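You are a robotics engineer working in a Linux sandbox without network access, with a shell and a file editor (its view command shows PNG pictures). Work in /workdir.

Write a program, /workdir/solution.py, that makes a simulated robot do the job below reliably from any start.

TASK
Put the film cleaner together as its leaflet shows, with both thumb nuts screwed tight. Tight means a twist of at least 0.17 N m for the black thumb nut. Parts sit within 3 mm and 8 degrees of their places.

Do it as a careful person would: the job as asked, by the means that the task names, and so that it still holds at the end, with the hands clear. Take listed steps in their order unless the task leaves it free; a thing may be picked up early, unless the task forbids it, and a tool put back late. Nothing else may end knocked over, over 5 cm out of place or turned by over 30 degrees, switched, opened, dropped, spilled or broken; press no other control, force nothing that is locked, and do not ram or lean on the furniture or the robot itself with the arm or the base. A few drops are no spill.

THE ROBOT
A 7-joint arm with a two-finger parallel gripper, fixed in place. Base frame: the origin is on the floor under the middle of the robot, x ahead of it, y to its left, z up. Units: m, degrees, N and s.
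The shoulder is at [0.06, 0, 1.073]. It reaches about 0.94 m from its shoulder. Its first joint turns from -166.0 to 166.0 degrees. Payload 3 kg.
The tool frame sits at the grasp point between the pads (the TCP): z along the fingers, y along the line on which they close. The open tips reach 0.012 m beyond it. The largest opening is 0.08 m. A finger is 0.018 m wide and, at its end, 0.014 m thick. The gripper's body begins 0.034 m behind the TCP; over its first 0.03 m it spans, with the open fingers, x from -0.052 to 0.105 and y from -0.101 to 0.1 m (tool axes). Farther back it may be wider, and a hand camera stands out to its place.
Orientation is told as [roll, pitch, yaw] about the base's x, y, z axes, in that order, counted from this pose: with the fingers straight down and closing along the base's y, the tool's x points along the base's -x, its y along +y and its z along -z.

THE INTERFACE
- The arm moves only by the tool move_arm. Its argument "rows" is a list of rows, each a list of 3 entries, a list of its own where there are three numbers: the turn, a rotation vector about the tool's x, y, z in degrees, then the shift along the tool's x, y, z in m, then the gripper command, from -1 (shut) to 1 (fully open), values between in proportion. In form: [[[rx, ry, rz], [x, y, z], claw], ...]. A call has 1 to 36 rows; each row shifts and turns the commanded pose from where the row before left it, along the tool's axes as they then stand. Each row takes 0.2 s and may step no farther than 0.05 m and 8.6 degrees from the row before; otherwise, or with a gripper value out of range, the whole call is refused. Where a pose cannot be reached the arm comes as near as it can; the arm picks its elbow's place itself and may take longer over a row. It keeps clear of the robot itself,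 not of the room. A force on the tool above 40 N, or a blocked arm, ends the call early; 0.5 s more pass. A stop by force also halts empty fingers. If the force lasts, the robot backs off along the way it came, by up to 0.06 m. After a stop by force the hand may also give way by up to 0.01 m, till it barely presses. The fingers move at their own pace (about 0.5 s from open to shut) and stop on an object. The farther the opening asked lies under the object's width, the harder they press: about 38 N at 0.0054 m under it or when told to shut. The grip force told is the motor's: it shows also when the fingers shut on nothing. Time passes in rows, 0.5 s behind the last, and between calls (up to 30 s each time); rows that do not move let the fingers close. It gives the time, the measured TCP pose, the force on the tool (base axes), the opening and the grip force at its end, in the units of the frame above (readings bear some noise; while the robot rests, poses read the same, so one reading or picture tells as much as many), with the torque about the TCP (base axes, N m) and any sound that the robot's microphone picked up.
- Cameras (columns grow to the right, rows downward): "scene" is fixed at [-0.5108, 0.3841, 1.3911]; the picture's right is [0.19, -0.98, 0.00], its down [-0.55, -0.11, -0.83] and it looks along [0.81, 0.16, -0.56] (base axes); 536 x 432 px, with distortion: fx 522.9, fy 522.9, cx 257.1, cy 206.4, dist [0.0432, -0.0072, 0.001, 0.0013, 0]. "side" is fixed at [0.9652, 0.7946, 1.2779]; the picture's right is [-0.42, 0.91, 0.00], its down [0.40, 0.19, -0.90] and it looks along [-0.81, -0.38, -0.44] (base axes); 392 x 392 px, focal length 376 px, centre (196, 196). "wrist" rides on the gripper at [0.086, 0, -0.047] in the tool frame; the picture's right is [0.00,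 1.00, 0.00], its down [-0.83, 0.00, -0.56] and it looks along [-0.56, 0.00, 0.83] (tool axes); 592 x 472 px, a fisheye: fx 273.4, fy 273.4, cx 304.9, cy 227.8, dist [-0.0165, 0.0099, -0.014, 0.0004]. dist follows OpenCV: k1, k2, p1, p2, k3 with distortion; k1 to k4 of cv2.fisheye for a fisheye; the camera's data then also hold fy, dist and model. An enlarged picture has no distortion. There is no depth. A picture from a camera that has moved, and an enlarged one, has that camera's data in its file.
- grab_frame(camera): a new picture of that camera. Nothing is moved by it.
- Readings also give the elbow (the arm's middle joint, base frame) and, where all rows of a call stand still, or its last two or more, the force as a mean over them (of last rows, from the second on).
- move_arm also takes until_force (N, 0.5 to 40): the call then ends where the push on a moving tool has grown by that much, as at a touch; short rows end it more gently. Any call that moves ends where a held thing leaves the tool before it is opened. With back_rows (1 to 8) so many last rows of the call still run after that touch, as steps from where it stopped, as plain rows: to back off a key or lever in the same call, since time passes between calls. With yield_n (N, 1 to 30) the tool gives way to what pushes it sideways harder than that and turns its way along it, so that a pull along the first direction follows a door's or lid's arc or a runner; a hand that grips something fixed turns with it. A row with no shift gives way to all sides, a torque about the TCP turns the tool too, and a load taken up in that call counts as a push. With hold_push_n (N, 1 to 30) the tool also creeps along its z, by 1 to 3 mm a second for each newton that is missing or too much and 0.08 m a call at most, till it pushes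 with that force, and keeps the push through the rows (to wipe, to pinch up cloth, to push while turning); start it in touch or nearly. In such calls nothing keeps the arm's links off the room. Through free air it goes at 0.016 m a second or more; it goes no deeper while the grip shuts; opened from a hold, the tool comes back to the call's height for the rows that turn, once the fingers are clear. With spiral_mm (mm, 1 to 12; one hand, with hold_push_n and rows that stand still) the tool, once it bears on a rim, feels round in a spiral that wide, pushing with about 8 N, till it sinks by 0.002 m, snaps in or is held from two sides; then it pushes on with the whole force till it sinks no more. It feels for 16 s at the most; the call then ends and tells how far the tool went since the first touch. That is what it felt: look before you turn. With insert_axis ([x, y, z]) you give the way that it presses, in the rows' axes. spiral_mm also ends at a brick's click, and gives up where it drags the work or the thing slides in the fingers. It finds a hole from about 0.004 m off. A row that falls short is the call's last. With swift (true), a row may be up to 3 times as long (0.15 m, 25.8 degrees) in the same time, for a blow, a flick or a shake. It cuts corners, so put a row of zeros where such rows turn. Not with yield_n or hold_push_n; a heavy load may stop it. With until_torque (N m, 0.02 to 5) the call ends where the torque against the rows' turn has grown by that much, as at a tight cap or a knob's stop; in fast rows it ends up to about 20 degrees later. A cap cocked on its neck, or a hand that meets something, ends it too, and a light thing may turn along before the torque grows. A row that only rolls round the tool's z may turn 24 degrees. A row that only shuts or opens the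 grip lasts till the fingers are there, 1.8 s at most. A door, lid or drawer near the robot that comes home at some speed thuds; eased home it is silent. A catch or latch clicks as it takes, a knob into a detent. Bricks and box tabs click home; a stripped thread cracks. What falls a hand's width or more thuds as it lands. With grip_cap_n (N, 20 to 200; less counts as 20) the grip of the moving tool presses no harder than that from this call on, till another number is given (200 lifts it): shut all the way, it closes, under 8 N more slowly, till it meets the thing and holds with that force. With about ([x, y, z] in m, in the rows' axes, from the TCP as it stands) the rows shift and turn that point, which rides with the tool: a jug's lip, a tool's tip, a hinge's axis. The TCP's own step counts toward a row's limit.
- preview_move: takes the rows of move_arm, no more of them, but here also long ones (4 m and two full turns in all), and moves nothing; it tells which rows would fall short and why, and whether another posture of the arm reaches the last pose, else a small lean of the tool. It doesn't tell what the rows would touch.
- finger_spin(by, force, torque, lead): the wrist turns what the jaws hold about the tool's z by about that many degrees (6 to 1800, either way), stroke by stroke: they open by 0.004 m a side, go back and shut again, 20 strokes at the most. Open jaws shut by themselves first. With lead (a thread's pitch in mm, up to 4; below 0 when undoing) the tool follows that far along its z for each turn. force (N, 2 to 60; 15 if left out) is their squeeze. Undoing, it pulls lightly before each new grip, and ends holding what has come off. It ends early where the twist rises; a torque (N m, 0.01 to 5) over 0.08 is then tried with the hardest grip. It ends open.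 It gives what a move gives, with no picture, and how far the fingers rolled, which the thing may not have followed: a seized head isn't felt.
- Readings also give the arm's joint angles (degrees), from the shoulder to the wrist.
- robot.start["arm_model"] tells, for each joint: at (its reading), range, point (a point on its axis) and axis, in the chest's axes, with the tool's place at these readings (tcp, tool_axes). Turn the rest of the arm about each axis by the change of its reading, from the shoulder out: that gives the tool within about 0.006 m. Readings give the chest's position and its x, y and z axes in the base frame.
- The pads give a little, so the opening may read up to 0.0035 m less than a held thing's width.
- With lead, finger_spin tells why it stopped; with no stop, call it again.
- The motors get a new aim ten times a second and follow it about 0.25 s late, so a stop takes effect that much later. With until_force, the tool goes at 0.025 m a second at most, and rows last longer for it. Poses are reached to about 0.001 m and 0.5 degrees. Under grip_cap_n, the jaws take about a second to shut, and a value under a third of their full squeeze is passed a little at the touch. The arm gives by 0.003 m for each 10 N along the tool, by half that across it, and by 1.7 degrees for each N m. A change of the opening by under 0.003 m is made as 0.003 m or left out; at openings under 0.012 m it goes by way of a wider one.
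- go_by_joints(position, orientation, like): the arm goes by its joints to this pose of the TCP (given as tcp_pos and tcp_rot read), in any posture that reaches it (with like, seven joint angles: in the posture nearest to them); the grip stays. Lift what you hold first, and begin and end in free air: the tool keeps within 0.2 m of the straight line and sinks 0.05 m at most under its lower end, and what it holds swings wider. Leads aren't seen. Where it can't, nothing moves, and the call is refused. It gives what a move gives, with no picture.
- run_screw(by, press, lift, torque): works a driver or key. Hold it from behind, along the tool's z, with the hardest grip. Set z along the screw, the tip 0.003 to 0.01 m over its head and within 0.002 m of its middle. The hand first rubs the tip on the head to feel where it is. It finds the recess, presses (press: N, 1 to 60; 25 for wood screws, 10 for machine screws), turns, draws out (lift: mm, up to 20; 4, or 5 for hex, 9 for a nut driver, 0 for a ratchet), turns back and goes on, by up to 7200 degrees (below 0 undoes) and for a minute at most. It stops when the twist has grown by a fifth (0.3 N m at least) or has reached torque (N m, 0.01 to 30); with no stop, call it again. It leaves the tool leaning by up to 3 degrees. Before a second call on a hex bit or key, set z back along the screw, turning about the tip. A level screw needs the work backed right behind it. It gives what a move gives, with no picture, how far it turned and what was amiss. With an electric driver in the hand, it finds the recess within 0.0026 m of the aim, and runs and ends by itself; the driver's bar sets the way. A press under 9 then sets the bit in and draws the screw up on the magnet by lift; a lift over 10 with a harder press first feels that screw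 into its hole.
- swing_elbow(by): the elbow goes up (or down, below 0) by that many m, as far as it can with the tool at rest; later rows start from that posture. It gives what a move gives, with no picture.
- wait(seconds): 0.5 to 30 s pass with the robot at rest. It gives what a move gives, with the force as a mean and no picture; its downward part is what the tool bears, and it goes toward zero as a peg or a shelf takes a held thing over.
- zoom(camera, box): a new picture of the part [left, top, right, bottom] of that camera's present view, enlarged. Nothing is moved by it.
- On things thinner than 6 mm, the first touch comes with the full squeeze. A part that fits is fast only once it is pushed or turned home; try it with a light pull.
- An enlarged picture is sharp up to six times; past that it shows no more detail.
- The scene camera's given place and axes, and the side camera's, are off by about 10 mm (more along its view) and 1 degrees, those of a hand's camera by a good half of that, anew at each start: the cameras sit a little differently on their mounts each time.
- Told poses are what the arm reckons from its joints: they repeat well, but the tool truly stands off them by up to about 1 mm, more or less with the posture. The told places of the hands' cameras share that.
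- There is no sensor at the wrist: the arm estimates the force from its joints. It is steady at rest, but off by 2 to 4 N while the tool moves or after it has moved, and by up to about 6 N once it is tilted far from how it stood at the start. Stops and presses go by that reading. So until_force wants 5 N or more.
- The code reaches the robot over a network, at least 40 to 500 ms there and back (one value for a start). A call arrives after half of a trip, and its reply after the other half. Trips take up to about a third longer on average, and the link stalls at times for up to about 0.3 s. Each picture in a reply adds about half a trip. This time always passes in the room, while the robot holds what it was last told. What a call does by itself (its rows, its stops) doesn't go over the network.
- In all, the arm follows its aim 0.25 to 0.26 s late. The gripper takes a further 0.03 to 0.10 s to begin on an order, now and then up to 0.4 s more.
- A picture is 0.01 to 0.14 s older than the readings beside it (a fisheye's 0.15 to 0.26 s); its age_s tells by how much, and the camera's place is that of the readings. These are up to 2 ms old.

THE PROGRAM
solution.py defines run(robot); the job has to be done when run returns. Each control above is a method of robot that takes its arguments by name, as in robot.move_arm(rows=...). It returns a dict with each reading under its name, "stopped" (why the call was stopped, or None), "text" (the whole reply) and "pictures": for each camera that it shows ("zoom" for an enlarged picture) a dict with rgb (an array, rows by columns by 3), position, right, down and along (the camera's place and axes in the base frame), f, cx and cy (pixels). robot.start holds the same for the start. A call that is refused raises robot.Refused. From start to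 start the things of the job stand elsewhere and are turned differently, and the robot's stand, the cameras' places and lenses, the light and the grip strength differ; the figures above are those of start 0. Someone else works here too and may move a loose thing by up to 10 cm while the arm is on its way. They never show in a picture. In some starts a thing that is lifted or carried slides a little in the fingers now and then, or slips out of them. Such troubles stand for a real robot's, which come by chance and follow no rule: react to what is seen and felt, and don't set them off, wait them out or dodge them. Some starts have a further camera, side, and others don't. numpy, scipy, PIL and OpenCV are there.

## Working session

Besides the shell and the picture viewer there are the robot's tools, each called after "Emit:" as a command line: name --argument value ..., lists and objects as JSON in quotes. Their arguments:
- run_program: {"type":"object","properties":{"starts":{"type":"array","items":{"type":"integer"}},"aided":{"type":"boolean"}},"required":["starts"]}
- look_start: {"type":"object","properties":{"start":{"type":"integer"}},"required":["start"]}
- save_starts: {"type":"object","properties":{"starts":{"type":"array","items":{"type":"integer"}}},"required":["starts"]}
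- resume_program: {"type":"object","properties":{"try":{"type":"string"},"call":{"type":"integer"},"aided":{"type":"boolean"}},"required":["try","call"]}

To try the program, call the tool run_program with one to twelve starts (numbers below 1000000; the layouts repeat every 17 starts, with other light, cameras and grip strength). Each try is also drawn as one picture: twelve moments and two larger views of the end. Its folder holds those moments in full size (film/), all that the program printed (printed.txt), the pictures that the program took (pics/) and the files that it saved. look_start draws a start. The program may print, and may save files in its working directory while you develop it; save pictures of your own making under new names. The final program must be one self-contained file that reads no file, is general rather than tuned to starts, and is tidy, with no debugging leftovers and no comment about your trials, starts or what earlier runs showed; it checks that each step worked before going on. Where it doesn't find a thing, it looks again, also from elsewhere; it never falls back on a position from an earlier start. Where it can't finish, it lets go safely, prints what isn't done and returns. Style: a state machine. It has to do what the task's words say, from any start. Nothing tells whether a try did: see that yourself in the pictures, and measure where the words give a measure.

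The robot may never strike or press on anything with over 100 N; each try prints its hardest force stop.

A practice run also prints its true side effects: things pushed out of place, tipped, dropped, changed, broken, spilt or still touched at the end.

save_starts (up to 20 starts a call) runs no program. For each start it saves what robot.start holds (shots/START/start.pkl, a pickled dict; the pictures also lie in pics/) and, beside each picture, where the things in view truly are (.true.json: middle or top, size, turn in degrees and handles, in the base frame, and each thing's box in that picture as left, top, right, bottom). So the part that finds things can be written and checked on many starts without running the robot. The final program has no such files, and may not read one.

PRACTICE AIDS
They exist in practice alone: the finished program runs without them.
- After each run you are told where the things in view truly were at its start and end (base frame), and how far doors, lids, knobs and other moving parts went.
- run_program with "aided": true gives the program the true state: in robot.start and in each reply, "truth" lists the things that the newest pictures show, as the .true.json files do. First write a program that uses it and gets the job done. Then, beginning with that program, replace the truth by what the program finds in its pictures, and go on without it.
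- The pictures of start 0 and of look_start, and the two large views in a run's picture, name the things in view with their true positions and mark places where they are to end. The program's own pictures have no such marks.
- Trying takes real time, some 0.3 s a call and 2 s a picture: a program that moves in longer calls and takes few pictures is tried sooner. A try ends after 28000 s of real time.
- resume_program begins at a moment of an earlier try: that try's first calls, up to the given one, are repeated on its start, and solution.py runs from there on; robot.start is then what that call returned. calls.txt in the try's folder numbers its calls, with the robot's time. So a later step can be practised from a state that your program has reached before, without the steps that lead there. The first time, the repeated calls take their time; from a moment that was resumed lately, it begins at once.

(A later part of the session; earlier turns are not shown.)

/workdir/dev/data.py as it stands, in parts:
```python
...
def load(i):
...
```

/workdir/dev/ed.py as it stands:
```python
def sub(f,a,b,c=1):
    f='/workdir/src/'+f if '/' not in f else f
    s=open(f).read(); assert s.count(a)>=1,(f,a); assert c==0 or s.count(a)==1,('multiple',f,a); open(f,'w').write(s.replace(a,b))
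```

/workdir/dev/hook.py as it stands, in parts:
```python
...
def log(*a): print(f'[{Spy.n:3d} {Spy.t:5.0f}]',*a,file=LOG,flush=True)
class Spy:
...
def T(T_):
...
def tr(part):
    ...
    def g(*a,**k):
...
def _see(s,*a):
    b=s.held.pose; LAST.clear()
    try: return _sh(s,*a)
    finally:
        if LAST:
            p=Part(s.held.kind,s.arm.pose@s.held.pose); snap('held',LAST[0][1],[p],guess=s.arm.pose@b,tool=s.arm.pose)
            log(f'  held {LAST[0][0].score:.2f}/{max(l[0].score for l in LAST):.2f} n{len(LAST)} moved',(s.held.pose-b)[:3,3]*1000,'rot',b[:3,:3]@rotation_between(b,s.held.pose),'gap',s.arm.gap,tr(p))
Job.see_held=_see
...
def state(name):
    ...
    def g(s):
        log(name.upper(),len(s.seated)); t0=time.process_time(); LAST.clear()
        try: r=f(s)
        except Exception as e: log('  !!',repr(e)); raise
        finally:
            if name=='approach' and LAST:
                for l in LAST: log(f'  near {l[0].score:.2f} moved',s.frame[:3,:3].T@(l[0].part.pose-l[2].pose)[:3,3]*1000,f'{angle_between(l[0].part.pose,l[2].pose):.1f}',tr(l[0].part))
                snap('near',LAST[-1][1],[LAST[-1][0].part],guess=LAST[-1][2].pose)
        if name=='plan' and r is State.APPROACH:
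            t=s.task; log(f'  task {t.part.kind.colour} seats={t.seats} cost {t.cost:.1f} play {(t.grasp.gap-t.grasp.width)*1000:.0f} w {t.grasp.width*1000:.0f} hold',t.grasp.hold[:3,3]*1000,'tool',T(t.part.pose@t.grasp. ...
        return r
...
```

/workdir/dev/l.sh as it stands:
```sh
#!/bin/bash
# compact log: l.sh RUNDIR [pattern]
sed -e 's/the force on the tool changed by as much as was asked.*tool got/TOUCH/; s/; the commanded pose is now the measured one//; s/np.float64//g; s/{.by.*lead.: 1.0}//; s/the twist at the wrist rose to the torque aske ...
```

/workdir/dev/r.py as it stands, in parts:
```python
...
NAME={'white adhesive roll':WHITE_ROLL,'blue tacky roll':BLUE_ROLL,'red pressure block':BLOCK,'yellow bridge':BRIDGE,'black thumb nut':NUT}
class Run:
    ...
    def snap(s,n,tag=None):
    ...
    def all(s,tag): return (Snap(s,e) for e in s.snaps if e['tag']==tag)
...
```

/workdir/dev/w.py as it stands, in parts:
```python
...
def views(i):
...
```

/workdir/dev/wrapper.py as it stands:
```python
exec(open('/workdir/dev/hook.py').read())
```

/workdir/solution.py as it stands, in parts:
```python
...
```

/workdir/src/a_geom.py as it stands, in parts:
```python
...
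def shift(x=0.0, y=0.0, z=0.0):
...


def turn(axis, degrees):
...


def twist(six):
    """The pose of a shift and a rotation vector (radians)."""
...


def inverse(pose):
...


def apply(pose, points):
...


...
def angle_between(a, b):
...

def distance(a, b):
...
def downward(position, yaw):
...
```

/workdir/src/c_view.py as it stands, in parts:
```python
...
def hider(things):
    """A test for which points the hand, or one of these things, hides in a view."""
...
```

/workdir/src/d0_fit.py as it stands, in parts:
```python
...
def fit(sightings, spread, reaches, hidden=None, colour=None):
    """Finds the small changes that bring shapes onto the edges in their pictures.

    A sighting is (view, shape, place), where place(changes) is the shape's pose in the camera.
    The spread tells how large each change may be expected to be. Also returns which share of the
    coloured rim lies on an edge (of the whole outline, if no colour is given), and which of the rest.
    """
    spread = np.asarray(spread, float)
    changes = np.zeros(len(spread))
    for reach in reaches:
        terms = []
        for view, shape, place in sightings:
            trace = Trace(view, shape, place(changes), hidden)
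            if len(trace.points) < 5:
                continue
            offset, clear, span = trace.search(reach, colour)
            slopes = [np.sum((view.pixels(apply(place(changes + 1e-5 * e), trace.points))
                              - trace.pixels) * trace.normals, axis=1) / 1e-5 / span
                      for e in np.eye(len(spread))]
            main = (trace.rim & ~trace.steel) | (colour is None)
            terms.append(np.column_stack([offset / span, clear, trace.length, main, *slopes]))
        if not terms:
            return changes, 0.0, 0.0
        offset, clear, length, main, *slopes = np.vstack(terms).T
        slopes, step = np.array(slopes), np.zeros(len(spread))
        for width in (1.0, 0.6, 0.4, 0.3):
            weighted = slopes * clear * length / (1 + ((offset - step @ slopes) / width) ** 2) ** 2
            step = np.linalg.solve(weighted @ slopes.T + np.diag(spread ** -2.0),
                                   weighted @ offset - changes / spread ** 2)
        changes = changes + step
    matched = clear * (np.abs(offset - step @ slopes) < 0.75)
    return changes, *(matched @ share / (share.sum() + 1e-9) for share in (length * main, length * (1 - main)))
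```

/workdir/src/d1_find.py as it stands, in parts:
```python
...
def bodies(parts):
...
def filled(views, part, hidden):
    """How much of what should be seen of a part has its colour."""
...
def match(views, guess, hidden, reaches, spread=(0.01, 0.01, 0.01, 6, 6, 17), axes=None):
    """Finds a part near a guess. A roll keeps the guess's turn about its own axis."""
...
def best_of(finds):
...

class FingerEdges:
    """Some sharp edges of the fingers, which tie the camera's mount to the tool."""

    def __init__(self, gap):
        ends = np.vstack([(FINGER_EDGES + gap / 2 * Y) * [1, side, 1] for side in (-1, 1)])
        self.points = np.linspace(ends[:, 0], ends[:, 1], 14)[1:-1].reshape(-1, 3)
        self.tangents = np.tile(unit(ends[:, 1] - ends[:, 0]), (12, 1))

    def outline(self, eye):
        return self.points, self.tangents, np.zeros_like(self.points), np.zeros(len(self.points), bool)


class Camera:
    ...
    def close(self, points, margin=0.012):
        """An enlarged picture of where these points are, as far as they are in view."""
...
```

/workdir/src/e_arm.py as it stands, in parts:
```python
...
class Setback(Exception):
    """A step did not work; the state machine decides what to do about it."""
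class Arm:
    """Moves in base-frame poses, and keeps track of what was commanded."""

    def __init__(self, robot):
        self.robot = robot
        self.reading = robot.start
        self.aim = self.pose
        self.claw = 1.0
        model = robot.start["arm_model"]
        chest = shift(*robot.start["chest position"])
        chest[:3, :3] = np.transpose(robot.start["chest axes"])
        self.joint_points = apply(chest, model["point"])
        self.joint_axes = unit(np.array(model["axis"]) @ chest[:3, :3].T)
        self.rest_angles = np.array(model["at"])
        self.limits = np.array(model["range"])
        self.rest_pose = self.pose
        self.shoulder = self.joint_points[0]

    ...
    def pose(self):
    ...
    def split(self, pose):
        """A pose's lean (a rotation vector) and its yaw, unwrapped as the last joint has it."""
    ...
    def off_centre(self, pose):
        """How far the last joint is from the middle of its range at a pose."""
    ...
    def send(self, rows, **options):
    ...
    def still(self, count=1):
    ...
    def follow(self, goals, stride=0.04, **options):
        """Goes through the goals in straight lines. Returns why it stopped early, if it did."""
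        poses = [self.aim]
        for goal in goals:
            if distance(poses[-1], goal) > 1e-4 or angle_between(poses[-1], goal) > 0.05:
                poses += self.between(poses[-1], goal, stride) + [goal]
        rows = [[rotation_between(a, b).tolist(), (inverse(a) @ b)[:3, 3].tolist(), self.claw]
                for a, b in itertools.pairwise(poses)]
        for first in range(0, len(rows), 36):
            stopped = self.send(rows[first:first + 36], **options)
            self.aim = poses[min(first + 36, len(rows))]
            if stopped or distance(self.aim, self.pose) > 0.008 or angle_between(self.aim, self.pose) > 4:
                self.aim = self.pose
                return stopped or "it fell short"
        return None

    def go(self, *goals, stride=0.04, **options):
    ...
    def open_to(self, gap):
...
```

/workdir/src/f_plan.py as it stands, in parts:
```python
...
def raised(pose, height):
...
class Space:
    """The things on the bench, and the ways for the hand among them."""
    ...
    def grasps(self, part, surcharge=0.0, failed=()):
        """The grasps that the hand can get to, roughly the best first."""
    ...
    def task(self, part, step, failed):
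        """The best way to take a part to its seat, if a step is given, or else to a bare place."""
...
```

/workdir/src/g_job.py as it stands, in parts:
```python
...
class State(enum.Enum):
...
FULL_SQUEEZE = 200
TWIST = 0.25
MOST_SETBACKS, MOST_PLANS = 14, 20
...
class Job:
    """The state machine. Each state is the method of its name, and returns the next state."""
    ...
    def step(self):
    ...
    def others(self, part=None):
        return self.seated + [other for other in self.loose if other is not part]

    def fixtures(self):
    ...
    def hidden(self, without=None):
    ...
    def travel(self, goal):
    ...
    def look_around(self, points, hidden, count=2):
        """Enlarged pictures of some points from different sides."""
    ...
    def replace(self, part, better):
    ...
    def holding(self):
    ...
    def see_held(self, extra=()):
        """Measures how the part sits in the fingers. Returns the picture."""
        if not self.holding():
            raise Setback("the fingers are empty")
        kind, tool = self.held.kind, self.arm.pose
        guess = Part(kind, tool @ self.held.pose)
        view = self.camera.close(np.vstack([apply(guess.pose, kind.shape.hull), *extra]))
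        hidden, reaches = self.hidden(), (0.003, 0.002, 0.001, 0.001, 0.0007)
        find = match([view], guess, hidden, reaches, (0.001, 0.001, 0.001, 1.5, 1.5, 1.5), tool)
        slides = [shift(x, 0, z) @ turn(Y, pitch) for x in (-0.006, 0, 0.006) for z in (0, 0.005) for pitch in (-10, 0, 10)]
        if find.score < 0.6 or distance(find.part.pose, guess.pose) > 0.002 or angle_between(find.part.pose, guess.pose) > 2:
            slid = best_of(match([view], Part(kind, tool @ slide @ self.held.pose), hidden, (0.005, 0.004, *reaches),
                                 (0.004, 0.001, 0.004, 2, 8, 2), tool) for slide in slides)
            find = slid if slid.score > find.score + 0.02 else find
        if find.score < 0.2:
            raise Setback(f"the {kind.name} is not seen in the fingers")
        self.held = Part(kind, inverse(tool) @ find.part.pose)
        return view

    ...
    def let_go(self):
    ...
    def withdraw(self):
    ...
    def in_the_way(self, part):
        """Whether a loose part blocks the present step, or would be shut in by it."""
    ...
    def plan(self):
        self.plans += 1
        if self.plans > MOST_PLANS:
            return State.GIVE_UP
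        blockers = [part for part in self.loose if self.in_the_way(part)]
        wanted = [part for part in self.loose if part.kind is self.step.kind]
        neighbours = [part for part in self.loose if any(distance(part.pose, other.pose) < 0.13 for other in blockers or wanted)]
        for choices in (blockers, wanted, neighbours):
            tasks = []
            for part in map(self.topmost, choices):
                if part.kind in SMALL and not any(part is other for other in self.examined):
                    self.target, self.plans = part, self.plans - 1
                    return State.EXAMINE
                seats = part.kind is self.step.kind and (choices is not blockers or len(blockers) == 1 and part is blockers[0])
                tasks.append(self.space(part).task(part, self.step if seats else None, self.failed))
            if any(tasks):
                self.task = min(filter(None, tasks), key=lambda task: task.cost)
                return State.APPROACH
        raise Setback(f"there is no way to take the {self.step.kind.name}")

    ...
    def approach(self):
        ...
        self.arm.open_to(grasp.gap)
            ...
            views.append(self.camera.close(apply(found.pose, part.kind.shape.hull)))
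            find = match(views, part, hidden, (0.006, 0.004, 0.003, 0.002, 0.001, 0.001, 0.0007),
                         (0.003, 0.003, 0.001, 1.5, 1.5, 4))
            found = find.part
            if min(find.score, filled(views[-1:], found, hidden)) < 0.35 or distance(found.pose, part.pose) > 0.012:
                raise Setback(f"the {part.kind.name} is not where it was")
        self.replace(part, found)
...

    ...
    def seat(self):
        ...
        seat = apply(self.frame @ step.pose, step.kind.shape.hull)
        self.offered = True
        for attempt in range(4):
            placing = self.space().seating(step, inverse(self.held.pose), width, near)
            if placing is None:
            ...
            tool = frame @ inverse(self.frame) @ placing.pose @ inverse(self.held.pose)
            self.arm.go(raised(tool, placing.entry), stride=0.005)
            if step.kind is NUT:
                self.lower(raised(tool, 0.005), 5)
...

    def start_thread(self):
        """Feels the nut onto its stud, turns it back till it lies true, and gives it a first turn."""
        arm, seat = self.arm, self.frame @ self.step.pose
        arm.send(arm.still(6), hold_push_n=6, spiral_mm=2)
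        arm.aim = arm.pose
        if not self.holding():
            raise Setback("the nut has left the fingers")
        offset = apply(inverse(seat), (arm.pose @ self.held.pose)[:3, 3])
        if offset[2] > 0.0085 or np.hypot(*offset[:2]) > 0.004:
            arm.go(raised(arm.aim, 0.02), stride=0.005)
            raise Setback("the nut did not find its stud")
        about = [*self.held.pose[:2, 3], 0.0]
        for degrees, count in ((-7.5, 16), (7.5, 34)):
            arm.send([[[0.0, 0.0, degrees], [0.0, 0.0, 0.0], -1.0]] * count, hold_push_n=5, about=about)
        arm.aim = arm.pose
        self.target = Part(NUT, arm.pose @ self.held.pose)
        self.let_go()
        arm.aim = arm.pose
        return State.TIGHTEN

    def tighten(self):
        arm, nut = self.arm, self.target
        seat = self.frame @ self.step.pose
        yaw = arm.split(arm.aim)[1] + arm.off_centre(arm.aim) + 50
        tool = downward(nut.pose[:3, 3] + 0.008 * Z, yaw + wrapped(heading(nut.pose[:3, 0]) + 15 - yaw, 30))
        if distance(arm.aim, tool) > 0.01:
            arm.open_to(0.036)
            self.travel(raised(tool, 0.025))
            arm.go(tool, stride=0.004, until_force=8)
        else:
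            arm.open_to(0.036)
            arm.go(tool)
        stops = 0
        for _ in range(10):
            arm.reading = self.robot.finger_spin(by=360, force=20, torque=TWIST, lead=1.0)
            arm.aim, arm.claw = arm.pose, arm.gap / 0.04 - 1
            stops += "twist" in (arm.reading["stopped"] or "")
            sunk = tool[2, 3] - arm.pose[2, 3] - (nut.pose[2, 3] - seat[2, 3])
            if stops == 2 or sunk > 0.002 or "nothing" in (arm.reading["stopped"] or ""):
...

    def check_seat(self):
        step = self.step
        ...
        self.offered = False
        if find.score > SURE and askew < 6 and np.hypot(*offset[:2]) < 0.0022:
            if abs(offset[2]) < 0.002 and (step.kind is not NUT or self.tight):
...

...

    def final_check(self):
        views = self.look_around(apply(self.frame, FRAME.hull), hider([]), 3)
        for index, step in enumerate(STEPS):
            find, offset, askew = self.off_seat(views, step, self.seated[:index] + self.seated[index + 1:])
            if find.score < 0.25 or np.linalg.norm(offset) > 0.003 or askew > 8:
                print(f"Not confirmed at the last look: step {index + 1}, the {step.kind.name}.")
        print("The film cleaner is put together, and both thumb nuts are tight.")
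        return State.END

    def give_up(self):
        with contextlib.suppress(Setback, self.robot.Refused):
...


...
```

```bash
cd /workdir; cp dev/wrapper.py solution.py
python3 - <<'EOF'
exec(open('dev/ed.py').read())
sub('e_arm.py','''        self.aim = self.pose
        self.claw = 1.0''','''        self.claw = 1.0''')
sub('e_arm.py','"""Moves in base-frame poses, and keeps track of what was commanded."""','"""Moves in base-frame poses. Every move starts from the measured pose, so that errors do not add up."""')
sub('e_arm.py','''        poses = [self.aim]
        for goal in goals:
            if distance(poses[-1], goal) > 1e-4 or angle_between(poses[-1], goal) > 0.05:''','''        poses = [self.pose]
        for goal in goals:
            if distance(poses[-1], goal) > 0.0003 or angle_between(poses[-1], goal) > 0.3:''')
sub('e_arm.py','''            self.aim = poses[min(first + 36, len(rows))]
            if stopped or distance(self.aim, self.pose) > 0.008 or angle_between(self.aim, self.pose) > 4:
                self.aim = self.pose
''','''            aim = poses[min(first + 36, len(rows))]
            if stopped or distance(aim, self.pose) > 0.008 or angle_between(aim, self.pose) > 4:
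''')
s=open('src/g_job.py').read()
a=s.index('    def start_thread(self):'); b=s.index('    def check_seat(self):')
s=s[:a]+'''    def start_thread(self):
        """Feels the nut onto its stud, turns it back till it lies true, and gives it a first turn."""
        arm, seat = self.arm, self.frame @ self.step.pose
        arm.send(arm.still(6), hold_push_n=6, spiral_mm=2)
        if not self.holding():
            raise Setback("the nut has left the fingers")
        offset = apply(inverse(seat), (arm.pose @ self.held.pose)[:3, 3])
        if offset[2] > 0.0085 or np.hypot(*offset[:2]) > 0.004:
            arm.go(raised(arm.pose, 0.02), stride=0.005)
            raise Setback("the nut did not find its stud")
        about = [*self.held.pose[:2, 3].tolist(), 0.0]
        for degrees, count in ((-7.5, 16), (7.5, 34)):
            arm.send([[[0.0, 0.0, degrees], [0.0, 0.0, 0.0], -1.0]] * count, hold_push_n=5, about=about)
        self.target = Part(NUT, arm.pose @ self.held.pose)
        self.let_go()
        return State.TIGHTEN

    def tighten(self):
        """Spins the nut down till the twist stops it, then once more with a greater twist."""
        arm, seat = self.arm, self.frame @ self.step.pose
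        tool = downward([*self.target.pose[:2, 3], seat[2, 3] + 0.009], arm.split(arm.pose)[1] + arm.off_centre(arm.pose))
        arm.open_to(0.036)
        if distance(arm.pose, tool) > 0.012:
            self.travel(raised(tool, 0.025))
            arm.go(tool, stride=0.004, until_force=8)
        for turns in range(10):
            arm.go(shift(*(tool - arm.pose)[:3, 3] * Z) @ arm.pose if turns else tool, stride=0.004)
            stopped = arm.spin(360, TWIST if turns < 8 else LEAST_TWIST)
            if stopped:
                break
        self.tight = "twist" in stopped
        if self.tight:
            arm.spin(120, MOST_TWIST)
        arm.open_to(0.036)
        self.withdraw()
        return State.CHECK_SEAT

'''+s[b:]
s=s.replace('arm.aim','arm.pose').replace('TWIST = 0.25','LEAST_TWIST, TWIST, MOST_TWIST = 0.19, 0.24, 0.30')
open('src/g_job.py','w').write(s)
sub('f_plan.py','arm.aim','arm.pose',0)
open('src/e_arm.py','a').write('''
    def spin(self, degrees, torque):
        """Screws down what is between the jaws. Returns why it stopped, or an empty string."""
        self.reading = self.robot.finger_spin(by=degrees, force=20, torque=torque, lead=1.0)
        self.claw = self.gap / 0.04 - 1
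        return self.reading["stopped"] or ""
''')
sub('g_job.py','''        self.offered = True
        for attempt''','''        for attempt''')
sub('g_job.py','''            self.arm.go(raised(tool, placing.entry), stride=0.005)
            if step.kind is NUT:''','''            self.offered = True
            self.arm.go(raised(tool, placing.entry), stride=0.005)
            if step.kind is NUT:''')
sub('g_job.py','askew < 6 and','askew < 7.5 and')
sub('dev/hook.py',"'gap',s.arm.gap,tr(p))","'gap',s.arm.gap,s.arm.reading['grip_force'],tr(p))")
EOF
grep -n "def lower" -A 10 src/g_job.py; cat > /tmp/p.py <<'EOF'
exec(open('/workdir/dev/r.py').read())
R=Run('016_start1')
st=pickle.load(open('/workdir/shots/1/start.pkl','rb'))
class Rb: start=st
arm=Arm(Rb)
for n in (95,105):
  s=R.snap(n)
  for p in s.parts[:4]:
    sp=Space(arm,s.frame,s.fixtures()+bodies(s.seated+[q for q in s.parts if q is not p]))
    t0=time.time(); gs=list(itertools.islice(sp.grasps(p),200)); t=sp.task(p,STEPS[2] if p.kind is BLUE_ROLL else None,[])
    print(n,p.kind.name,(inverse(s.frame)@p.pose)[:3,3]*1000,len(gs),[round(g.cost,1) for g in gs[:5]],t and (t.cost,t.seats),f'{time.time()-t0:.1f}s')
EOF
OMP_NUM_THREADS=1 python3 /tmp/p.py
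```

```text
139:    def lower(self, goal, force):
140-        """Goes down till a goal or a touch. Returns how far above the goal it ended."""
141-        if self.arm.pose[2, 3] - goal[2, 3] > 0.006:
142-            self.arm.follow([raised(goal, 0.005)], 0.005, until_force=force)
143-        if self.arm.pose[2, 3] - goal[2, 3] < 0.006:
144-            self.arm.follow([goal], 0.0015, until_force=force)
145-        if not self.holding():
146-            raise Setback("the part has left the fingers")
147-        return self.arm.pose[2, 3] - goal[2, 3]
148-
149-    def let_go(self):
95 blue roll [-68.7  86.3  10.8] 0 [] None 11.2s
95 white roll [ 99.2 134.3  13.2] 200 [np.float64(0.0), np.float64(0.0), np.float64(0.1), np.float64(0.1), np.float64(0.1)] (np.float64(4.014735555065787), False) 4.6s
95 bridge [-65.9 122.5   3.3] 0 [] None 0.2s
95 pressure block [353.4 133.1  13.2] 200 [np.float64(0.6), np.float64(0.6), np.float64(0.6), np.float64(0.6), np.float64(0.7)] (np.float64(4.668690314731139), False) 3.3s
105 blue roll [-68.4  86.4  11.3] 9 [np.float64(4.0), np.float64(4.1), np.float64(3.5), np.float64(4.3), np.float64(3.7)] (np.float64(4.561423444284958), True) 8.6s
105 white roll [ 99.0 134.4  13.0] 200 [np.float64(0.0), np.float64(0.0), np.float64(0.1), np.float64(0.1), np.float64(0.1)] (np.float64(4.006217156197552), False) 4.3s
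105 bridge [-65.5 122.3   3.8] 0 [] None 0.3s
105 pressure block [353.2 133.0  13.5] 200 [np.float64(0.6), np.float64(0.6), np.float64(0.6), np.float64(0.6), np.float64(0.7)] (np.float64(4.674412092674742), False) 3.0s
```

```bash
cd /workdir; python3 - <<'EOF'
exec(open('dev/ed.py').read())
sub('d0_fit.py','''    The spread tells how large each change may be expected to be. Also returns which share of the
    coloured rim lies on an edge (of the whole outline, if no colour is given), and which of the rest.
    """
    spread = np.asarray(spread, float)
    changes = np.zeros(len(spread))
''','''    The spread tells how large each change may be expected to be. Sheen and blur may swell or shrink
    a coloured rim a little. Also returns which share of that rim lies on an edge (of the whole
    outline, if no colour is given), and which share of the rest.
    """
    changes = np.zeros(len(spread))
    spread = np.r_[spread, 1e-9 if colour is None else 0.0003]
''')
sub('d0_fit.py','''                      for e in np.eye(len(spread))]''','''                      for e in np.eye(len(changes))]''')
sub('d0_fit.py','''trace.length, main, *slopes]))''','''trace.length, main, *slopes, main * trace.scale / span]))''')
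sub('d0_fit.py','''weighted @ offset - changes / spread ** 2)
        changes = changes + step''','''weighted @ offset - np.r_[changes, 0.0] / spread ** 2)
        changes = changes + step[:-1]''')
sub('d1_find.py','''class FingerEdges:''','''def find_held(view, held, tool, hidden):
    """A part in the fingers, which may have slid or swung between the pads."""
    reaches = (0.003, 0.002, 0.001, 0.001, 0.0007)
    guess = Part(held.kind, tool @ held.pose)
    find = match([view], guess, hidden, reaches, (0.001, 0.001, 0.001, 1.5, 1.5, 1.5), tool)
    if find.score > 0.6 and distance(find.part.pose, guess.pose) < 0.002 and angle_between(find.part.pose, guess.pose) < 2:
        return find
    slides = [shift(x, 0, z) @ turn(Y, pitch) for x in (-0.006, 0, 0.006) for z in (0, 0.005) for pitch in (-10, 0, 10)]
    slid = best_of(match([view], Part(held.kind, tool @ slide @ held.pose), hidden, (0.005, 0.004, *reaches),
                         (0.003, 0.001, 0.003, 2, 8, 2), tool) for slide in slides)
    return slid if slid.score > find.score + 0.06 else find


class FingerEdges:''')
s=open('src/g_job.py').read()
a=s.index('        kind, tool = self.held.kind, self.arm.pose'); b=s.index('        if find.score < 0.2:')
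s=s[:a]+'''        kind, tool = self.held.kind, self.arm.pose
        view = self.camera.close(np.vstack([apply(tool @ self.held.pose, kind.shape.hull), *extra]))
        find = find_held(view, self.held, tool, self.hidden())
'''+s[b:]
open('src/g_job.py','w').write(s)
EOF
cat > dev/t_held.py <<'EOF'
exec(open('/workdir/dev/r.py').read())
for name in sys.argv[1:]:
  R=Run(name)
  for s in R.all('held'):
    k=s.parts[0].kind
    if os.environ.get('K') and k.colour not in os.environ['K']: continue
    t=min([t for t in s.truth if NAME.get(t['name']) is k],key=lambda t:np.linalg.norm(t['centre']-s.guess[:3,3]))
    G=s.guess.copy(); G[:3,3]=t['centre']+np.array([.0005,.0007,.0005])
    f=find_held(s.views[0],Part(k,inverse(s.tool)@G),s.tool,s.hidden())
    print(name,s.n,k.colour,f'{f.score:.2f} err',(f.part.pose[:3,3]-t['centre'])*1000,'old',(s.parts[0].pose[:3,3]-t['centre'])*1000,f'rot {angle_between(f.part.pose,G):.1f}')
EOF
K=blue,white OMP_NUM_THREADS=1 python3 dev/t_held.py 016_start1 016_start7
```

```text
016_start1 38 white 0.68 err [ 0.1 -0.3  0.3] old [-0.3 -0.3  0.2] rot 0.5
016_start1 41 white 0.73 err [-0.1  0.3  1.1] old [-0.2  0.3  1.1] rot 0.1
016_start1 71 blue 0.34 err [ 0.8  1.0 -0.1] old [ 1.6  1.1 -0.5] rot 1.0
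016_start1 74 blue 0.50 err [0.5 1.3 0.7] old [1.2 1.8 0.5] rot 0.5
016_start1 114 blue 0.71 err [-1.0  0.8 -5.1] old [-1.0  0.8 -5.1] rot 2.2
016_start1 117 blue 0.83 err [-0.3 -0.4 -0.3] old [-1.5 -0.3 -4.0] rot 0.6
016_start1 147 white 0.77 err [0.7 0.1 0.6] old [0.7 0.0 0.6] rot 0.3
016_start1 150 white 0.56 err [0.0 0.0 0.6] old [-0.3  0.0  0.5] rot 0.1
016_start7 38 white 0.76 err [1.2 1.2 0.4] old [1.5 1.3 0.6] rot 0.3
016_start7 41 white 0.66 err [ 1.3  1.4 -0.1] old [1.6 1.4 0.0] rot 0.1
016_start7 71 blue 0.41 err [0.3 0.8 0.4] old [0.2 0.6 0.3] rot 0.2
016_start7 74 blue 0.66 err [0.6 1.0 0.5] old [0.4 1.2 0.3] rot 2.2
016_start7 121 blue 0.35 err [0.5 0.8 0.6] old [-0.0  0.7  0.5] rot 0.6
016_start7 147 blue 0.59 err [0.9 0.8 0.0] old [ 0.4  0.9 -0.5] rot 0.7
016_start7 150 blue 0.62 err [ 1.2  0.3 -0.5] old [ 1.0  0.2 -1.0] rot 0.2
016_start7 180 white 0.82 err [ 1.6 -0.2  0.5] old [ 1.7 -0.5  0.9] rot 1.4
016_start7 207 white 0.76 err [1.4 0.4 0.7] old [1.4 0.2 0.8] rot 3.6
016_start7 210 white 0.57 err [1.5 1.1 0.5] old [1.9 1.1 0.8] rot 0.2
```

```bash
cd /workdir; python3 - <<'EOF'
exec(open('dev/ed.py').read())
sub('g_job.py','''            find = match(views, part, hidden, (0.006, 0.004, 0.003, 0.002, 0.001, 0.001, 0.0007),
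                         (0.003, 0.003, 0.001, 1.5, 1.5, 4))
            found = find.part
            if min(find.score, filled(views[-1:], found, hidden)) < 0.35 or distance(found.pose, part.pose) > 0.012:
''','''            found = match(views, part, hidden, (0.006, 0.004, 0.003, 0.002, 0.001, 0.001, 0.0007),
                          (0.003, 0.003, 0.001, 1.5, 1.5, 4)).part
            newest = match(views[-1:], found, hidden, (0.001,), (0.0003, 0.0003, 0.0003, 0.3, 0.3, 0.3))
            if newest.score < 0.3 or distance(found.pose, part.pose) > 0.012:
''')
sub('g_job.py','''        blockers = [part for part in self.loose if self.in_the_way(part)]
        wanted = [part for part in self.loose if part.kind is self.step.kind]
''','''        wanted = [part for part in self.loose if part.kind is self.step.kind]
        for part in wanted:
            if part.kind is NUT and distance(part.pose, self.frame @ self.step.pose) < 0.009:
                self.target = part
                return State.TIGHTEN
        blockers = [part for part in self.loose if self.in_the_way(part)]
''')
s=open('src/g_job.py').read()
a=s.index('    def final_check(self):'); b=s.index('    def give_up(self):')
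s=s[:a]+'''    def final_check(self):
        """Looks at the whole once more, which also takes the hand clear of it."""
        views = self.look_around(apply(self.frame, FRAME.hull), hider([]), 3)
        missing = [part.kind.name for part in self.seated if filled(views, part, self.hidden(part)) < 0.3]
        print("Not seen in its place at the last look: " + ", ".join(missing) if missing
              else "The film cleaner is put together, and both thumb nuts are tight.")
        return State.END

'''+s[b:]
s=s.replace('''        return self.seated + [other for other in self.loose if other is not part]''','''        return [other for other in self.seated + self.loose if other is not part]''')
open('src/g_job.py','w').write(s)
sub('dev/hook.py',"""                for l in LAST: log(f'  near {l[0].score:.2f} moved',s.frame[:3,:3].T@(l[0].part.pose-l[2].pose)[:3,3]*1000,f'{angle_between(l[0].part.pose,l[2].pose):.1f}',tr(l[0].part))
                snap('near',LAST[-1][1],[LAST[-1][0].part],guess=LAST[-1][2].pose)""","""                l=LAST[-2]; log('  near',' '.join(f'{m[0].score:.2f}' for m in LAST),'moved',s.frame[:3,:3].T@(l[0].part.pose-l[2].pose)[:3,3]*1000,f'{angle_between(l[0].part.pose,l[2].pose):.1f}',tr(l[0].part))
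                snap('near',l[1],[l[0].part],guess=l[2].pose)""")
sub('dev/hook.py',"if name=='approach' and LAST:","if name=='approach' and len(LAST)>1:")
open('dev/hook.py','a').write('''
_fc=Job.final_check
def _final(s):
    f=G['filled']; vals=[]
    G['filled']=lambda *a:(vals.append(f(*a)),vals[-1])[1]
    try: return _fc(s)
    finally: G['filled']=f; log('  final',np.array(vals)*10)
Job.final_check=_final
''')
EOF
```

```text
(no output)
```

Emit:
run_program --starts '[0,2,3,4,5,6,8,9]' --aided true

```text
start 0: the program ran to its end; ended at 1414 s after 475 calls; force stops 0; side effects: none; picture: runs/018_start0/film.png
truly, at the start (base frame, m): white adhesive roll middle [0.416, 0.41, 0.753], turned 164.0 degrees; blue tacky roll middle [0.205, 0.491, 0.751], turned 61.0 degrees; blue tacky roll middle [0.046, 0.614, 0.751], turned -174.0 degrees; white adhesive roll middle [0.262, 0.729, 0.753], turned 165.0 degrees; red pressure block middle [0.132, 0.715, 0.752], turned -130.0 degrees; red pressure block middle [0.411, 0.763, 0.752], turned -79.0 degrees; yellow bridge middle [0.103, 0.648, 0.744], turned 8.0 degrees; black thumb nut middle [0.242, 0.405, 0.747], turned -66.0 degrees; black thumb nut middle [0.367, 0.695, 0.747], turned 90.0 degrees
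truly, at the end (base frame, m): white adhesive roll middle [0.1, 0.56, 0.77], turned -180.0 degrees; blue tacky roll middle [0.1, 0.56, 0.794], turned -180.0 degrees; blue tacky roll middle [0.101, 0.56, 0.816], turned 180.0 degrees; white adhesive roll middle [0.098, 0.56, 0.84], turned 180.0 degrees; red pressure block middle [0.038, 0.559, 0.856], turned 0.0 degrees; red pressure block middle [0.162, 0.559, 0.856], turned 0.0 degrees; yellow bridge middle [0.099, 0.559, 0.873], turned -180.0 degrees; black thumb nut middle [0.188, 0.56, 0.885], turned 128.0 degrees; black thumb nut middle [0.012, 0.56, 0.885], turned 150.0 degrees; green driver card middle [-0.122, 0.605, 0.766], turned 0.0 degrees; blue pattern card middle [-0.122, 0.639, 0.766], turned 0.0 degrees; green driver card middle [-0.122, 0.571, 0.766], turned 0.0 degrees; green driver card middle [-0.122, 0.673, 0.766], turned 0.0 degrees; green driver card middle [-0.122, 0.707, 0.766], turned 0.0 degrees; purple blade fuse middle [-0.135, 0.516, 0.755], turned 0.0 degrees; purple blade fuse middle [-0.135, 0.482, 0.755], turned 0.0 degrees
grip: the hand met something on its way to the white roll
grip: the hand met something on its way to the white roll
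grip: the hand met something on its way to the white roll
The film cleaner is put together, and both thumb nuts are tight.

start 2: the program ran to its end; ended at 1086 s after 423 calls; force stops 0; side effects: none; picture: runs/018_start2/film.png
truly, at the start (base frame, m): white adhesive roll middle [0.118, -0.555, 0.756], turned 144.0 degrees; blue tacky roll middle [0.223, -0.773, 0.751], turned 50.0 degrees; blue tacky roll middle [0.357, -0.583, 0.752], turned -38.0 degrees; white adhesive roll middle [0.422, -0.525, 0.761], turned -58.0 degrees; red pressure block middle [0.307, -0.692, 0.752], turned -16.0 degrees; red pressure block middle [0.041, -0.668, 0.752], turned 67.0 degrees; yellow bridge middle [0.424, -0.498, 0.744], turned -109.0 degrees; black thumb nut middle [-0.002, -0.596, 0.747], turned -33.0 degrees; black thumb nut middle [0.108, -0.447, 0.747], turned -47.0 degrees
truly, at the end (base frame, m): white adhesive roll middle [0.325, -0.467, 0.77], turned -135.0 degrees; blue tacky roll middle [0.326, -0.466, 0.794], turned -135.0 degrees; blue tacky roll middle [0.325, -0.467, 0.816], turned 45.0 degrees; white adhesive roll middle [0.325, -0.467, 0.84], turned -135.0 degrees; red pressure block middle [0.281, -0.511, 0.856], turned 45.0 degrees; red pressure block middle [0.369, -0.422, 0.856], turned 45.0 degrees; yellow bridge middle [0.325, -0.467, 0.873], turned -135.0 degrees; black thumb nut middle [0.387, -0.404, 0.885], turned -71.0 degrees; black thumb nut middle [0.263, -0.529, 0.885], turned -119.0 degrees; green driver card middle [0.514, -0.341, 0.766], turned -135.0 degrees; blue pattern card middle [0.538, -0.366, 0.766], turned -135.0 degrees; green driver card middle [0.49, -0.317, 0.766], turned -135.0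 degrees; green driver card middle [0.562, -0.39, 0.766], turned -135.0 degrees; green driver card middle [0.586, -0.414, 0.766], turned -135.0 degrees; purple blade fuse middle [0.46, -0.269, 0.755], turned -135.0 degrees; purple blade fuse middle [0.436, -0.245, 0.755], turned -135.0 degrees
plan: there is no way to take the bridge
plan: there is no way to take the bridge
plan: there is no way to take the bridge
The film cleaner is put together, and both thumb nuts are tight.

start 3: the program ran to its end; ended at 1139 s after 545 calls; force stops 0; side effects: none; picture: runs/018_start3/film.png
truly, at the start (base frame, m): white adhesive roll middle [0.121, 0.556, 0.753], turned -168.0 degrees; blue tacky roll middle [0.515, 0.412, 0.751], turned 38.0 degrees; blue tacky roll middle [0.221, 0.627, 0.751], turned 177.0 degrees; white adhesive roll middle [0.109, 0.445, 0.763], turned 91.0 degrees; red pressure block middle [0.477, 0.58, 0.752], turned 175.0 degrees; red pressure block middle [0.363, 0.351, 0.752], turned 174.0 degrees; yellow bridge middle [0.067, 0.575, 0.744], turned -158.0 degrees; black thumb nut middle [0.382, 0.587, 0.747], turned 167.0 degrees; black thumb nut middle [0.222, 0.516, 0.747], turned 164.0 degrees; green driver card middle [-0.122, 0.505, 0.766], turned 0.0 degrees; blue pattern card middle [-0.122, 0.539, 0.766], turned 0.0 degrees; green driver card middle [-0.122, 0.471, 0.766], turned 0.0 degrees; green driver card middle [-0.122, 0.573, 0.766], turned 0.0 degrees; green driver card middle [-0.122, 0.607, 0.766], turned 0.0 degrees; purple blade fuse middle [-0.135, 0.416, 0.755], turned 0.0 degrees; purple blade fuse middle [-0.135, 0.382, 0.755], turned 0.0 degrees
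truly, at the end (base frame, m): white adhesive roll middle [0.1, 0.46, 0.84], turned -180.0 degrees; blue tacky roll middle [0.101, 0.46, 0.794], turned -180.0 degrees; blue tacky roll middle [0.1, 0.46, 0.816], turned -180.0 degrees; white adhesive roll middle [0.098, 0.46, 0.77], turned 180.0 degrees; red pressure block middle [0.037, 0.459, 0.856], turned 0.0 degrees; red pressure block middle [0.161, 0.459, 0.856], turned 0.0 degrees; yellow bridge middle [0.1, 0.461, 0.873], turned -180.0 degrees; black thumb nut middle [0.012, 0.46, 0.885], turned -163.0 degrees; black thumb nut middle [0.222, 0.516, 0.747], turned 164.0 degrees; film cleaner leaflet middle [0.18, 0.769, 0.873], turned 0.0 degrees
examine: the thumb nut is not where it was
examine: the thumb nut is not where it was
examine: the thumb nut is not where it was
examine: the thumb nut is not where it was
examine: the thumb nut is not where it was
examine: the thumb nut is not where it was
examine: the thumb nut is not where it was
examine: the thumb nut is not where it was
examine: the thumb nut is not where it was
examine: the thumb nut is not where it was
examine: the thumb nut is not where it was
examine: the thumb nut is not where it was
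examine: the thumb nut is not where it was
examine: the thumb nut is not where it was
examine: the thumb nut is not where it was
Not done: thumb nut

start 4: the program ran to its end; ended at 922 s after 284 calls; force stops 0; side effects: none; picture: runs/018_start4/film.png
truly, at the start (base frame, m): white adhesive roll middle [0.407, 0.624, 0.753], turned -15.0 degrees; blue tacky roll middle [0.43, 0.339, 0.753], turned -119.0 degrees; blue tacky roll middle [0.189, 0.533, 0.759], turned -8.0 degrees; white adhesive roll middle [0.41, 0.547, 0.762], turned 0.0 degrees; red pressure block middle [0.547, 0.722, 0.752], turned -126.0 degrees; red pressure block middle [0.539, 0.636, 0.752], turned 76.0 degrees; yellow bridge middle [0.171, 0.542, 0.744], turned 9.0 degrees; black thumb nut middle [0.572, 0.551, 0.747], turned 101.0 degrees; black thumb nut middle [0.527, 0.437, 0.747], turned 61.0 degrees; green driver card middle [-0.022, 0.471, 0.766], turned 0.0 degrees; green driver card middle [-0.022, 0.505, 0.766], turned 0.0 degrees; blue pattern card middle [-0.022, 0.539, 0.766], turned 0.0 degrees; green driver card middle [-0.022, 0.573, 0.766], turned 0.0 degrees; purple blade fuse middle [-0.035, 0.416, 0.755], turned 0.0 degrees; green driver card middle [-0.022, 0.607, 0.766], turned 0.0 degrees; purple blade fuse middle [-0.035, 0.382, 0.755], turned 0.0 degrees
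truly, at the end (base frame, m): white adhesive roll middle [0.407, 0.624, 0.753], turned -15.0 degrees; blue tacky roll middle [0.2, 0.46, 0.794], turned 0.0 degrees; blue tacky roll middle [0.186, 0.509, 0.751], turned 0.0 degrees; white adhesive roll middle [0.201, 0.46, 0.77], turned 0.0 degrees; red pressure block middle [0.547, 0.722, 0.752], turned -126.0 degrees; red pressure block middle [0.539, 0.636, 0.752], turned 76.0 degrees; yellow bridge middle [0.171, 0.542, 0.744], turned 9.0 degrees; black thumb nut middle [0.572, 0.551, 0.747], turned 101.0 degrees; black thumb nut middle [0.527, 0.437, 0.747], turned 61.0 degrees; film cleaner leaflet middle [0.264, 0.771, 0.873], turned 0.0 degrees; green driver card middle [-0.022, 0.607, 0.766], turned 0.0 degrees; green driver card middle [-0.022, 0.573, 0.766], turned 0.0 degrees; blue pattern card middle [-0.022, 0.539, 0.766], turned 0.0 degrees; green driver card middle [-0.022, 0.505, 0.766], turned 0.0 degrees; green driver card middle [-0.022, 0.471, 0.766], turned 0.0 degrees
seat: the arm stopped: stopped in row 4: the held thing left the tool; the commanded pose is now the measured one
grip: the arm stopped: stopped in row 7: the held thing left the tool; the commanded pose is now the measured one
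plan: there is no way to take the blue roll
plan: there is no way to take the blue roll
plan: there is no way to take the blue roll
plan: there is no way to take the blue roll
plan: there is no way to take the blue roll
plan: there is no way to take the blue roll
plan: there is no way to take the blue roll
plan: there is no way to take the blue roll
plan: there is no way to take the blue roll
plan: there is no way to take the blue roll
plan: there is no way to take the blue roll
plan: there is no way to take the blue roll
plan: there is no way to take the blue roll
plan: there is no way to take the blue roll
plan: there is no way to take the blue roll
Not done: blue roll, white roll, pressure block, pressure block, bridge, thumb nut, thumb nut

start 5: the program ran to its end; ended at 1521 s after 637 calls; force stops 0; side effects: none; picture: runs/018_start5/film.png
truly, at the start (base frame, m): white adhesive roll middle [0.397, 0.383, 0.762], turned -45.0 degrees; blue tacky roll middle [0.247, 0.421, 0.756], turned -133.0 degrees; blue tacky roll middle [0.273, 0.567, 0.761], turned 14.0 degrees; white adhesive roll middle [0.313, 0.331, 0.753], turned 120.0 degrees; red pressure block middle [0.422, 0.161, 0.752], turned 101.0 degrees; red pressure block middle [0.477, 0.267, 0.752], turned 64.0 degrees; yellow bridge middle [0.333, 0.618, 0.744], turned -55.0 degrees; black thumb nut middle [0.354, 0.179, 0.747], turned 77.0 degrees; black thumb nut middle [0.673, 0.529, 0.747], turned 108.0 degrees
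truly, at the end (base frame, m): white adhesive roll middle [0.254, 0.537, 0.77], turned -45.0 degrees; blue tacky roll middle [0.255, 0.537, 0.816], turned -45.0 degrees; blue tacky roll middle [0.255, 0.537, 0.794], turned 135.0 degrees; white adhesive roll middle [0.254, 0.539, 0.84], turned -45.0 degrees; red pressure block middle [0.211, 0.58, 0.856], turned 135.0 degrees; red pressure block middle [0.299, 0.494, 0.856], turned 135.0 degrees; yellow bridge middle [0.254, 0.537, 0.873], turned -45.0 degrees; black thumb nut middle [0.192, 0.6, 0.885], turned -135.0 degrees; black thumb nut middle [0.317, 0.475, 0.885], turned -148.0 degrees; green driver card middle [0.105, 0.702, 0.766], turned -45.0 degrees; green driver card middle [0.129, 0.726, 0.766], turned -45.0 degrees; purple blade fuse middle [0.033, 0.648, 0.755], turned -45.0 degrees; purple blade fuse middle [0.057, 0.672, 0.755], turned -45.0 degrees; purple blade fuse middle [0.009, 0.624, 0.755], turned -45.0 degrees; purple blade fuse middle [-0.015, 0.6, 0.755], turned -45.0 degrees; blue pattern card middle [0.153, 0.75, 0.766], turned -45.0 degrees
approach: the blue roll is not where it was
examine: the thumb nut is not where it was
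examine: the thumb nut is not where it was
examine: the thumb nut is not where it was
examine: the thumb nut is not where it was
examine: the thumb nut is not where it was
examine: the thumb nut is not where it was
examine: the thumb nut is not where it was
The film cleaner is put together, and both thumb nuts are tight.

start 6: the program ran to its end; ended at 1147 s after 426 calls; force stops 0; side effects: none; picture: runs/018_start6/film.png
truly, at the start (base frame, m): white adhesive roll middle [0.487, 0.72, 0.753], turned -75.0 degrees; blue tacky roll middle [0.328, 0.502, 0.751], turned -20.0 degrees; blue tacky roll middle [0.107, 0.647, 0.761], turned -148.0 degrees; white adhesive roll middle [0.31, 0.697, 0.762], turned 0.0 degrees; red pressure block middle [0.274, 0.754, 0.752], turned -134.0 degrees; red pressure block middle [0.427, 0.501, 0.752], turned 176.0 degrees; yellow bridge middle [0.051, 0.747, 0.744], turned 175.0 degrees; black thumb nut middle [0.484, 0.58, 0.747], turned -160.0 degrees; black thumb nut middle [0.14, 0.452, 0.747], turned 33.0 degrees
truly, at the end (base frame, m): white adhesive roll middle [0.101, 0.61, 0.84], turned 0.0 degrees; blue tacky roll middle [0.101, 0.61, 0.816], turned 0.0 degrees; blue tacky roll middle [0.101, 0.61, 0.794], turned 180.0 degrees; white adhesive roll middle [0.1, 0.61, 0.77], turned 0.0 degrees; red pressure block middle [0.163, 0.611, 0.856], turned 0.0 degrees; red pressure block middle [0.037, 0.611, 0.856], turned 0.0 degrees; yellow bridge middle [0.1, 0.609, 0.873], turned 180.0 degrees; black thumb nut middle [0.188, 0.61, 0.885], turned -82.0 degrees; black thumb nut middle [0.012, 0.61, 0.885], turned 143.0 degrees; green driver card middle [-0.122, 0.655, 0.766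], turned 0.0 degrees; blue pattern card middle [-0.122, 0.689, 0.766], turned 0.0 degrees; green driver card middle [-0.122, 0.621, 0.766], turned 0.0 degrees; green driver card middle [-0.122, 0.723, 0.766], turned 0.0 degrees; green driver card middle [-0.122, 0.757, 0.766], turned 0.0 degrees; purple blade fuse middle [-0.135, 0.566, 0.755], turned 0.0 degrees; purple blade fuse middle [-0.135, 0.532, 0.755], turned 0.0 degrees
The film cleaner is put together, and both thumb nuts are tight.

start 8: the program ran to its end; ended at 1203 s after 506 calls; force stops 0; side effects: none; picture: runs/018_start8/film.png
truly, at the start (base frame, m): white adhesive roll middle [0.644, 0.064, 0.762], turned -45.0 degrees; blue tacky roll middle [0.541, -0.025, 0.751], turned -26.0 degrees; blue tacky roll middle [0.526, 0.355, 0.759], turned 27.0 degrees; white adhesive roll middle [0.716, 0.192, 0.755], turned 89.0 degrees; red pressure block middle [0.593, 0.01, 0.752], turned 90.0 degrees; red pressure block middle [0.654, -0.148, 0.752], turned -20.0 degrees; yellow bridge middle [0.56, 0.33, 0.744], turned -53.0 degrees; black thumb nut middle [0.713, -0.023, 0.747], turned 107.0 degrees; black thumb nut middle [0.918, 0.107, 0.747], turned -16.0 degrees
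truly, at the end (base frame, m): white adhesive roll middle [0.502, 0.219, 0.77], turned 135.0 degrees; blue tacky roll middle [0.502, 0.219, 0.816], turned -45.0 degrees; blue tacky roll middle [0.502, 0.219, 0.794], turned -45.0 degrees; white adhesive roll middle [0.502, 0.219, 0.84], turned 135.0 degrees; red pressure block middle [0.547, 0.175, 0.856], turned 135.0 degrees; red pressure block middle [0.458, 0.263, 0.856], turned -45.0 degrees; yellow bridge middle [0.502, 0.219, 0.873], turned -45.0 degrees; black thumb nut middle [0.44, 0.281, 0.885], turned 160.0 degrees; black thumb nut middle [0.564, 0.157, 0.885], turned -178.0 degrees; green driver card middle [0.353, 0.384, 0.766], turned -45.0 degrees; purple blade fuse middle [0.281, 0.33, 0.755], turned -45.0 degrees; purple blade fuse middle [0.257, 0.306, 0.755], turned -45.0 degrees; purple blade fuse middle [0.305, 0.354, 0.755], turned -45.0 degrees; green driver card middle [0.377, 0.408, 0.766], turned -45.0 degrees; purple blade fuse middle [0.233, 0.282, 0.755], turned -45.0 degrees; blue pattern card middle [0.401, 0.432, 0.766], turned -45.0 degrees
plan: there is no way to take the bridge
plan: there is no way to take the bridge
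The film cleaner is put together, and both thumb nuts are tight.

start 9: the program ran to its end; ended at 1189 s after 562 calls; force stops 0; side effects: none; picture: runs/018_start9/film.png
truly, at the start (base frame, m): white adhesive roll middle [0.334, 0.422, 0.763], turned 49.0 degrees; blue tacky roll middle [0.362, 0.331, 0.751], turned 53.0 degrees; blue tacky roll middle [0.584, 0.433, 0.751], turned -60.0 degrees; white adhesive roll middle [0.624, 0.205, 0.753], turned 39.0 degrees; red pressure block middle [0.674, 0.321, 0.752], turned -79.0 degrees; red pressure block middle [0.475, 0.572, 0.752], turned 176.0 degrees; yellow bridge middle [0.339, 0.598, 0.744], turned 1.0 degrees; black thumb nut middle [0.47, 0.085, 0.747], turned -166.0 degrees; black thumb nut middle [0.354, 0.226, 0.747], turned 159.0 degrees; green driver card middle [0.176, 0.631, 0.766], turned -45.0 degrees; green driver card middle [0.2, 0.655, 0.766], turned -45.0 degrees; blue pattern card middle [0.224, 0.679, 0.766], turned -45.0 degrees; green driver card middle [0.248, 0.703, 0.766], turned -45.0 degrees; purple blade fuse middle [0.128, 0.602, 0.755], turned -45.0 degrees
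truly, at the end (base frame, m): white adhesive roll middle [0.324, 0.468, 0.77], turned 135.0 degrees; blue tacky roll middle [0.325, 0.466, 0.794], turned 135.0 degrees; blue tacky roll middle [0.325, 0.466, 0.816], turned 135.0 degrees; white adhesive roll middle [0.325, 0.467, 0.84], turned 135.0 degrees; red pressure block middle [0.282, 0.511, 0.856], turned -45.0 degrees; red pressure block middle [0.369, 0.422, 0.856], turned 135.0 degrees; yellow bridge middle [0.325, 0.466, 0.873], turned -45.0 degrees; black thumb nut middle [0.263, 0.529, 0.885], turned -3.0 degrees; black thumb nut middle [0.354, 0.226, 0.747], turned 159.0 degrees
examine: the thumb nut is not where it was
examine: the thumb nut is not where it was
examine: the thumb nut is not where it was
examine: the thumb nut is not where it was
examine: the thumb nut is not where it was
examine: the thumb nut is not where it was
examine: the thumb nut is not where it was
examine: the thumb nut is not where it was
grip: the thumb nut is not seen in the fingers
examine: the thumb nut is not where it was
examine: the thumb nut is not where it was
examine: the thumb nut is not where it was
examine: the thumb nut is not where it was
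examine: the thumb nut is not where it was
examine: the thumb nut is not where it was
Not done: thumb nut
```

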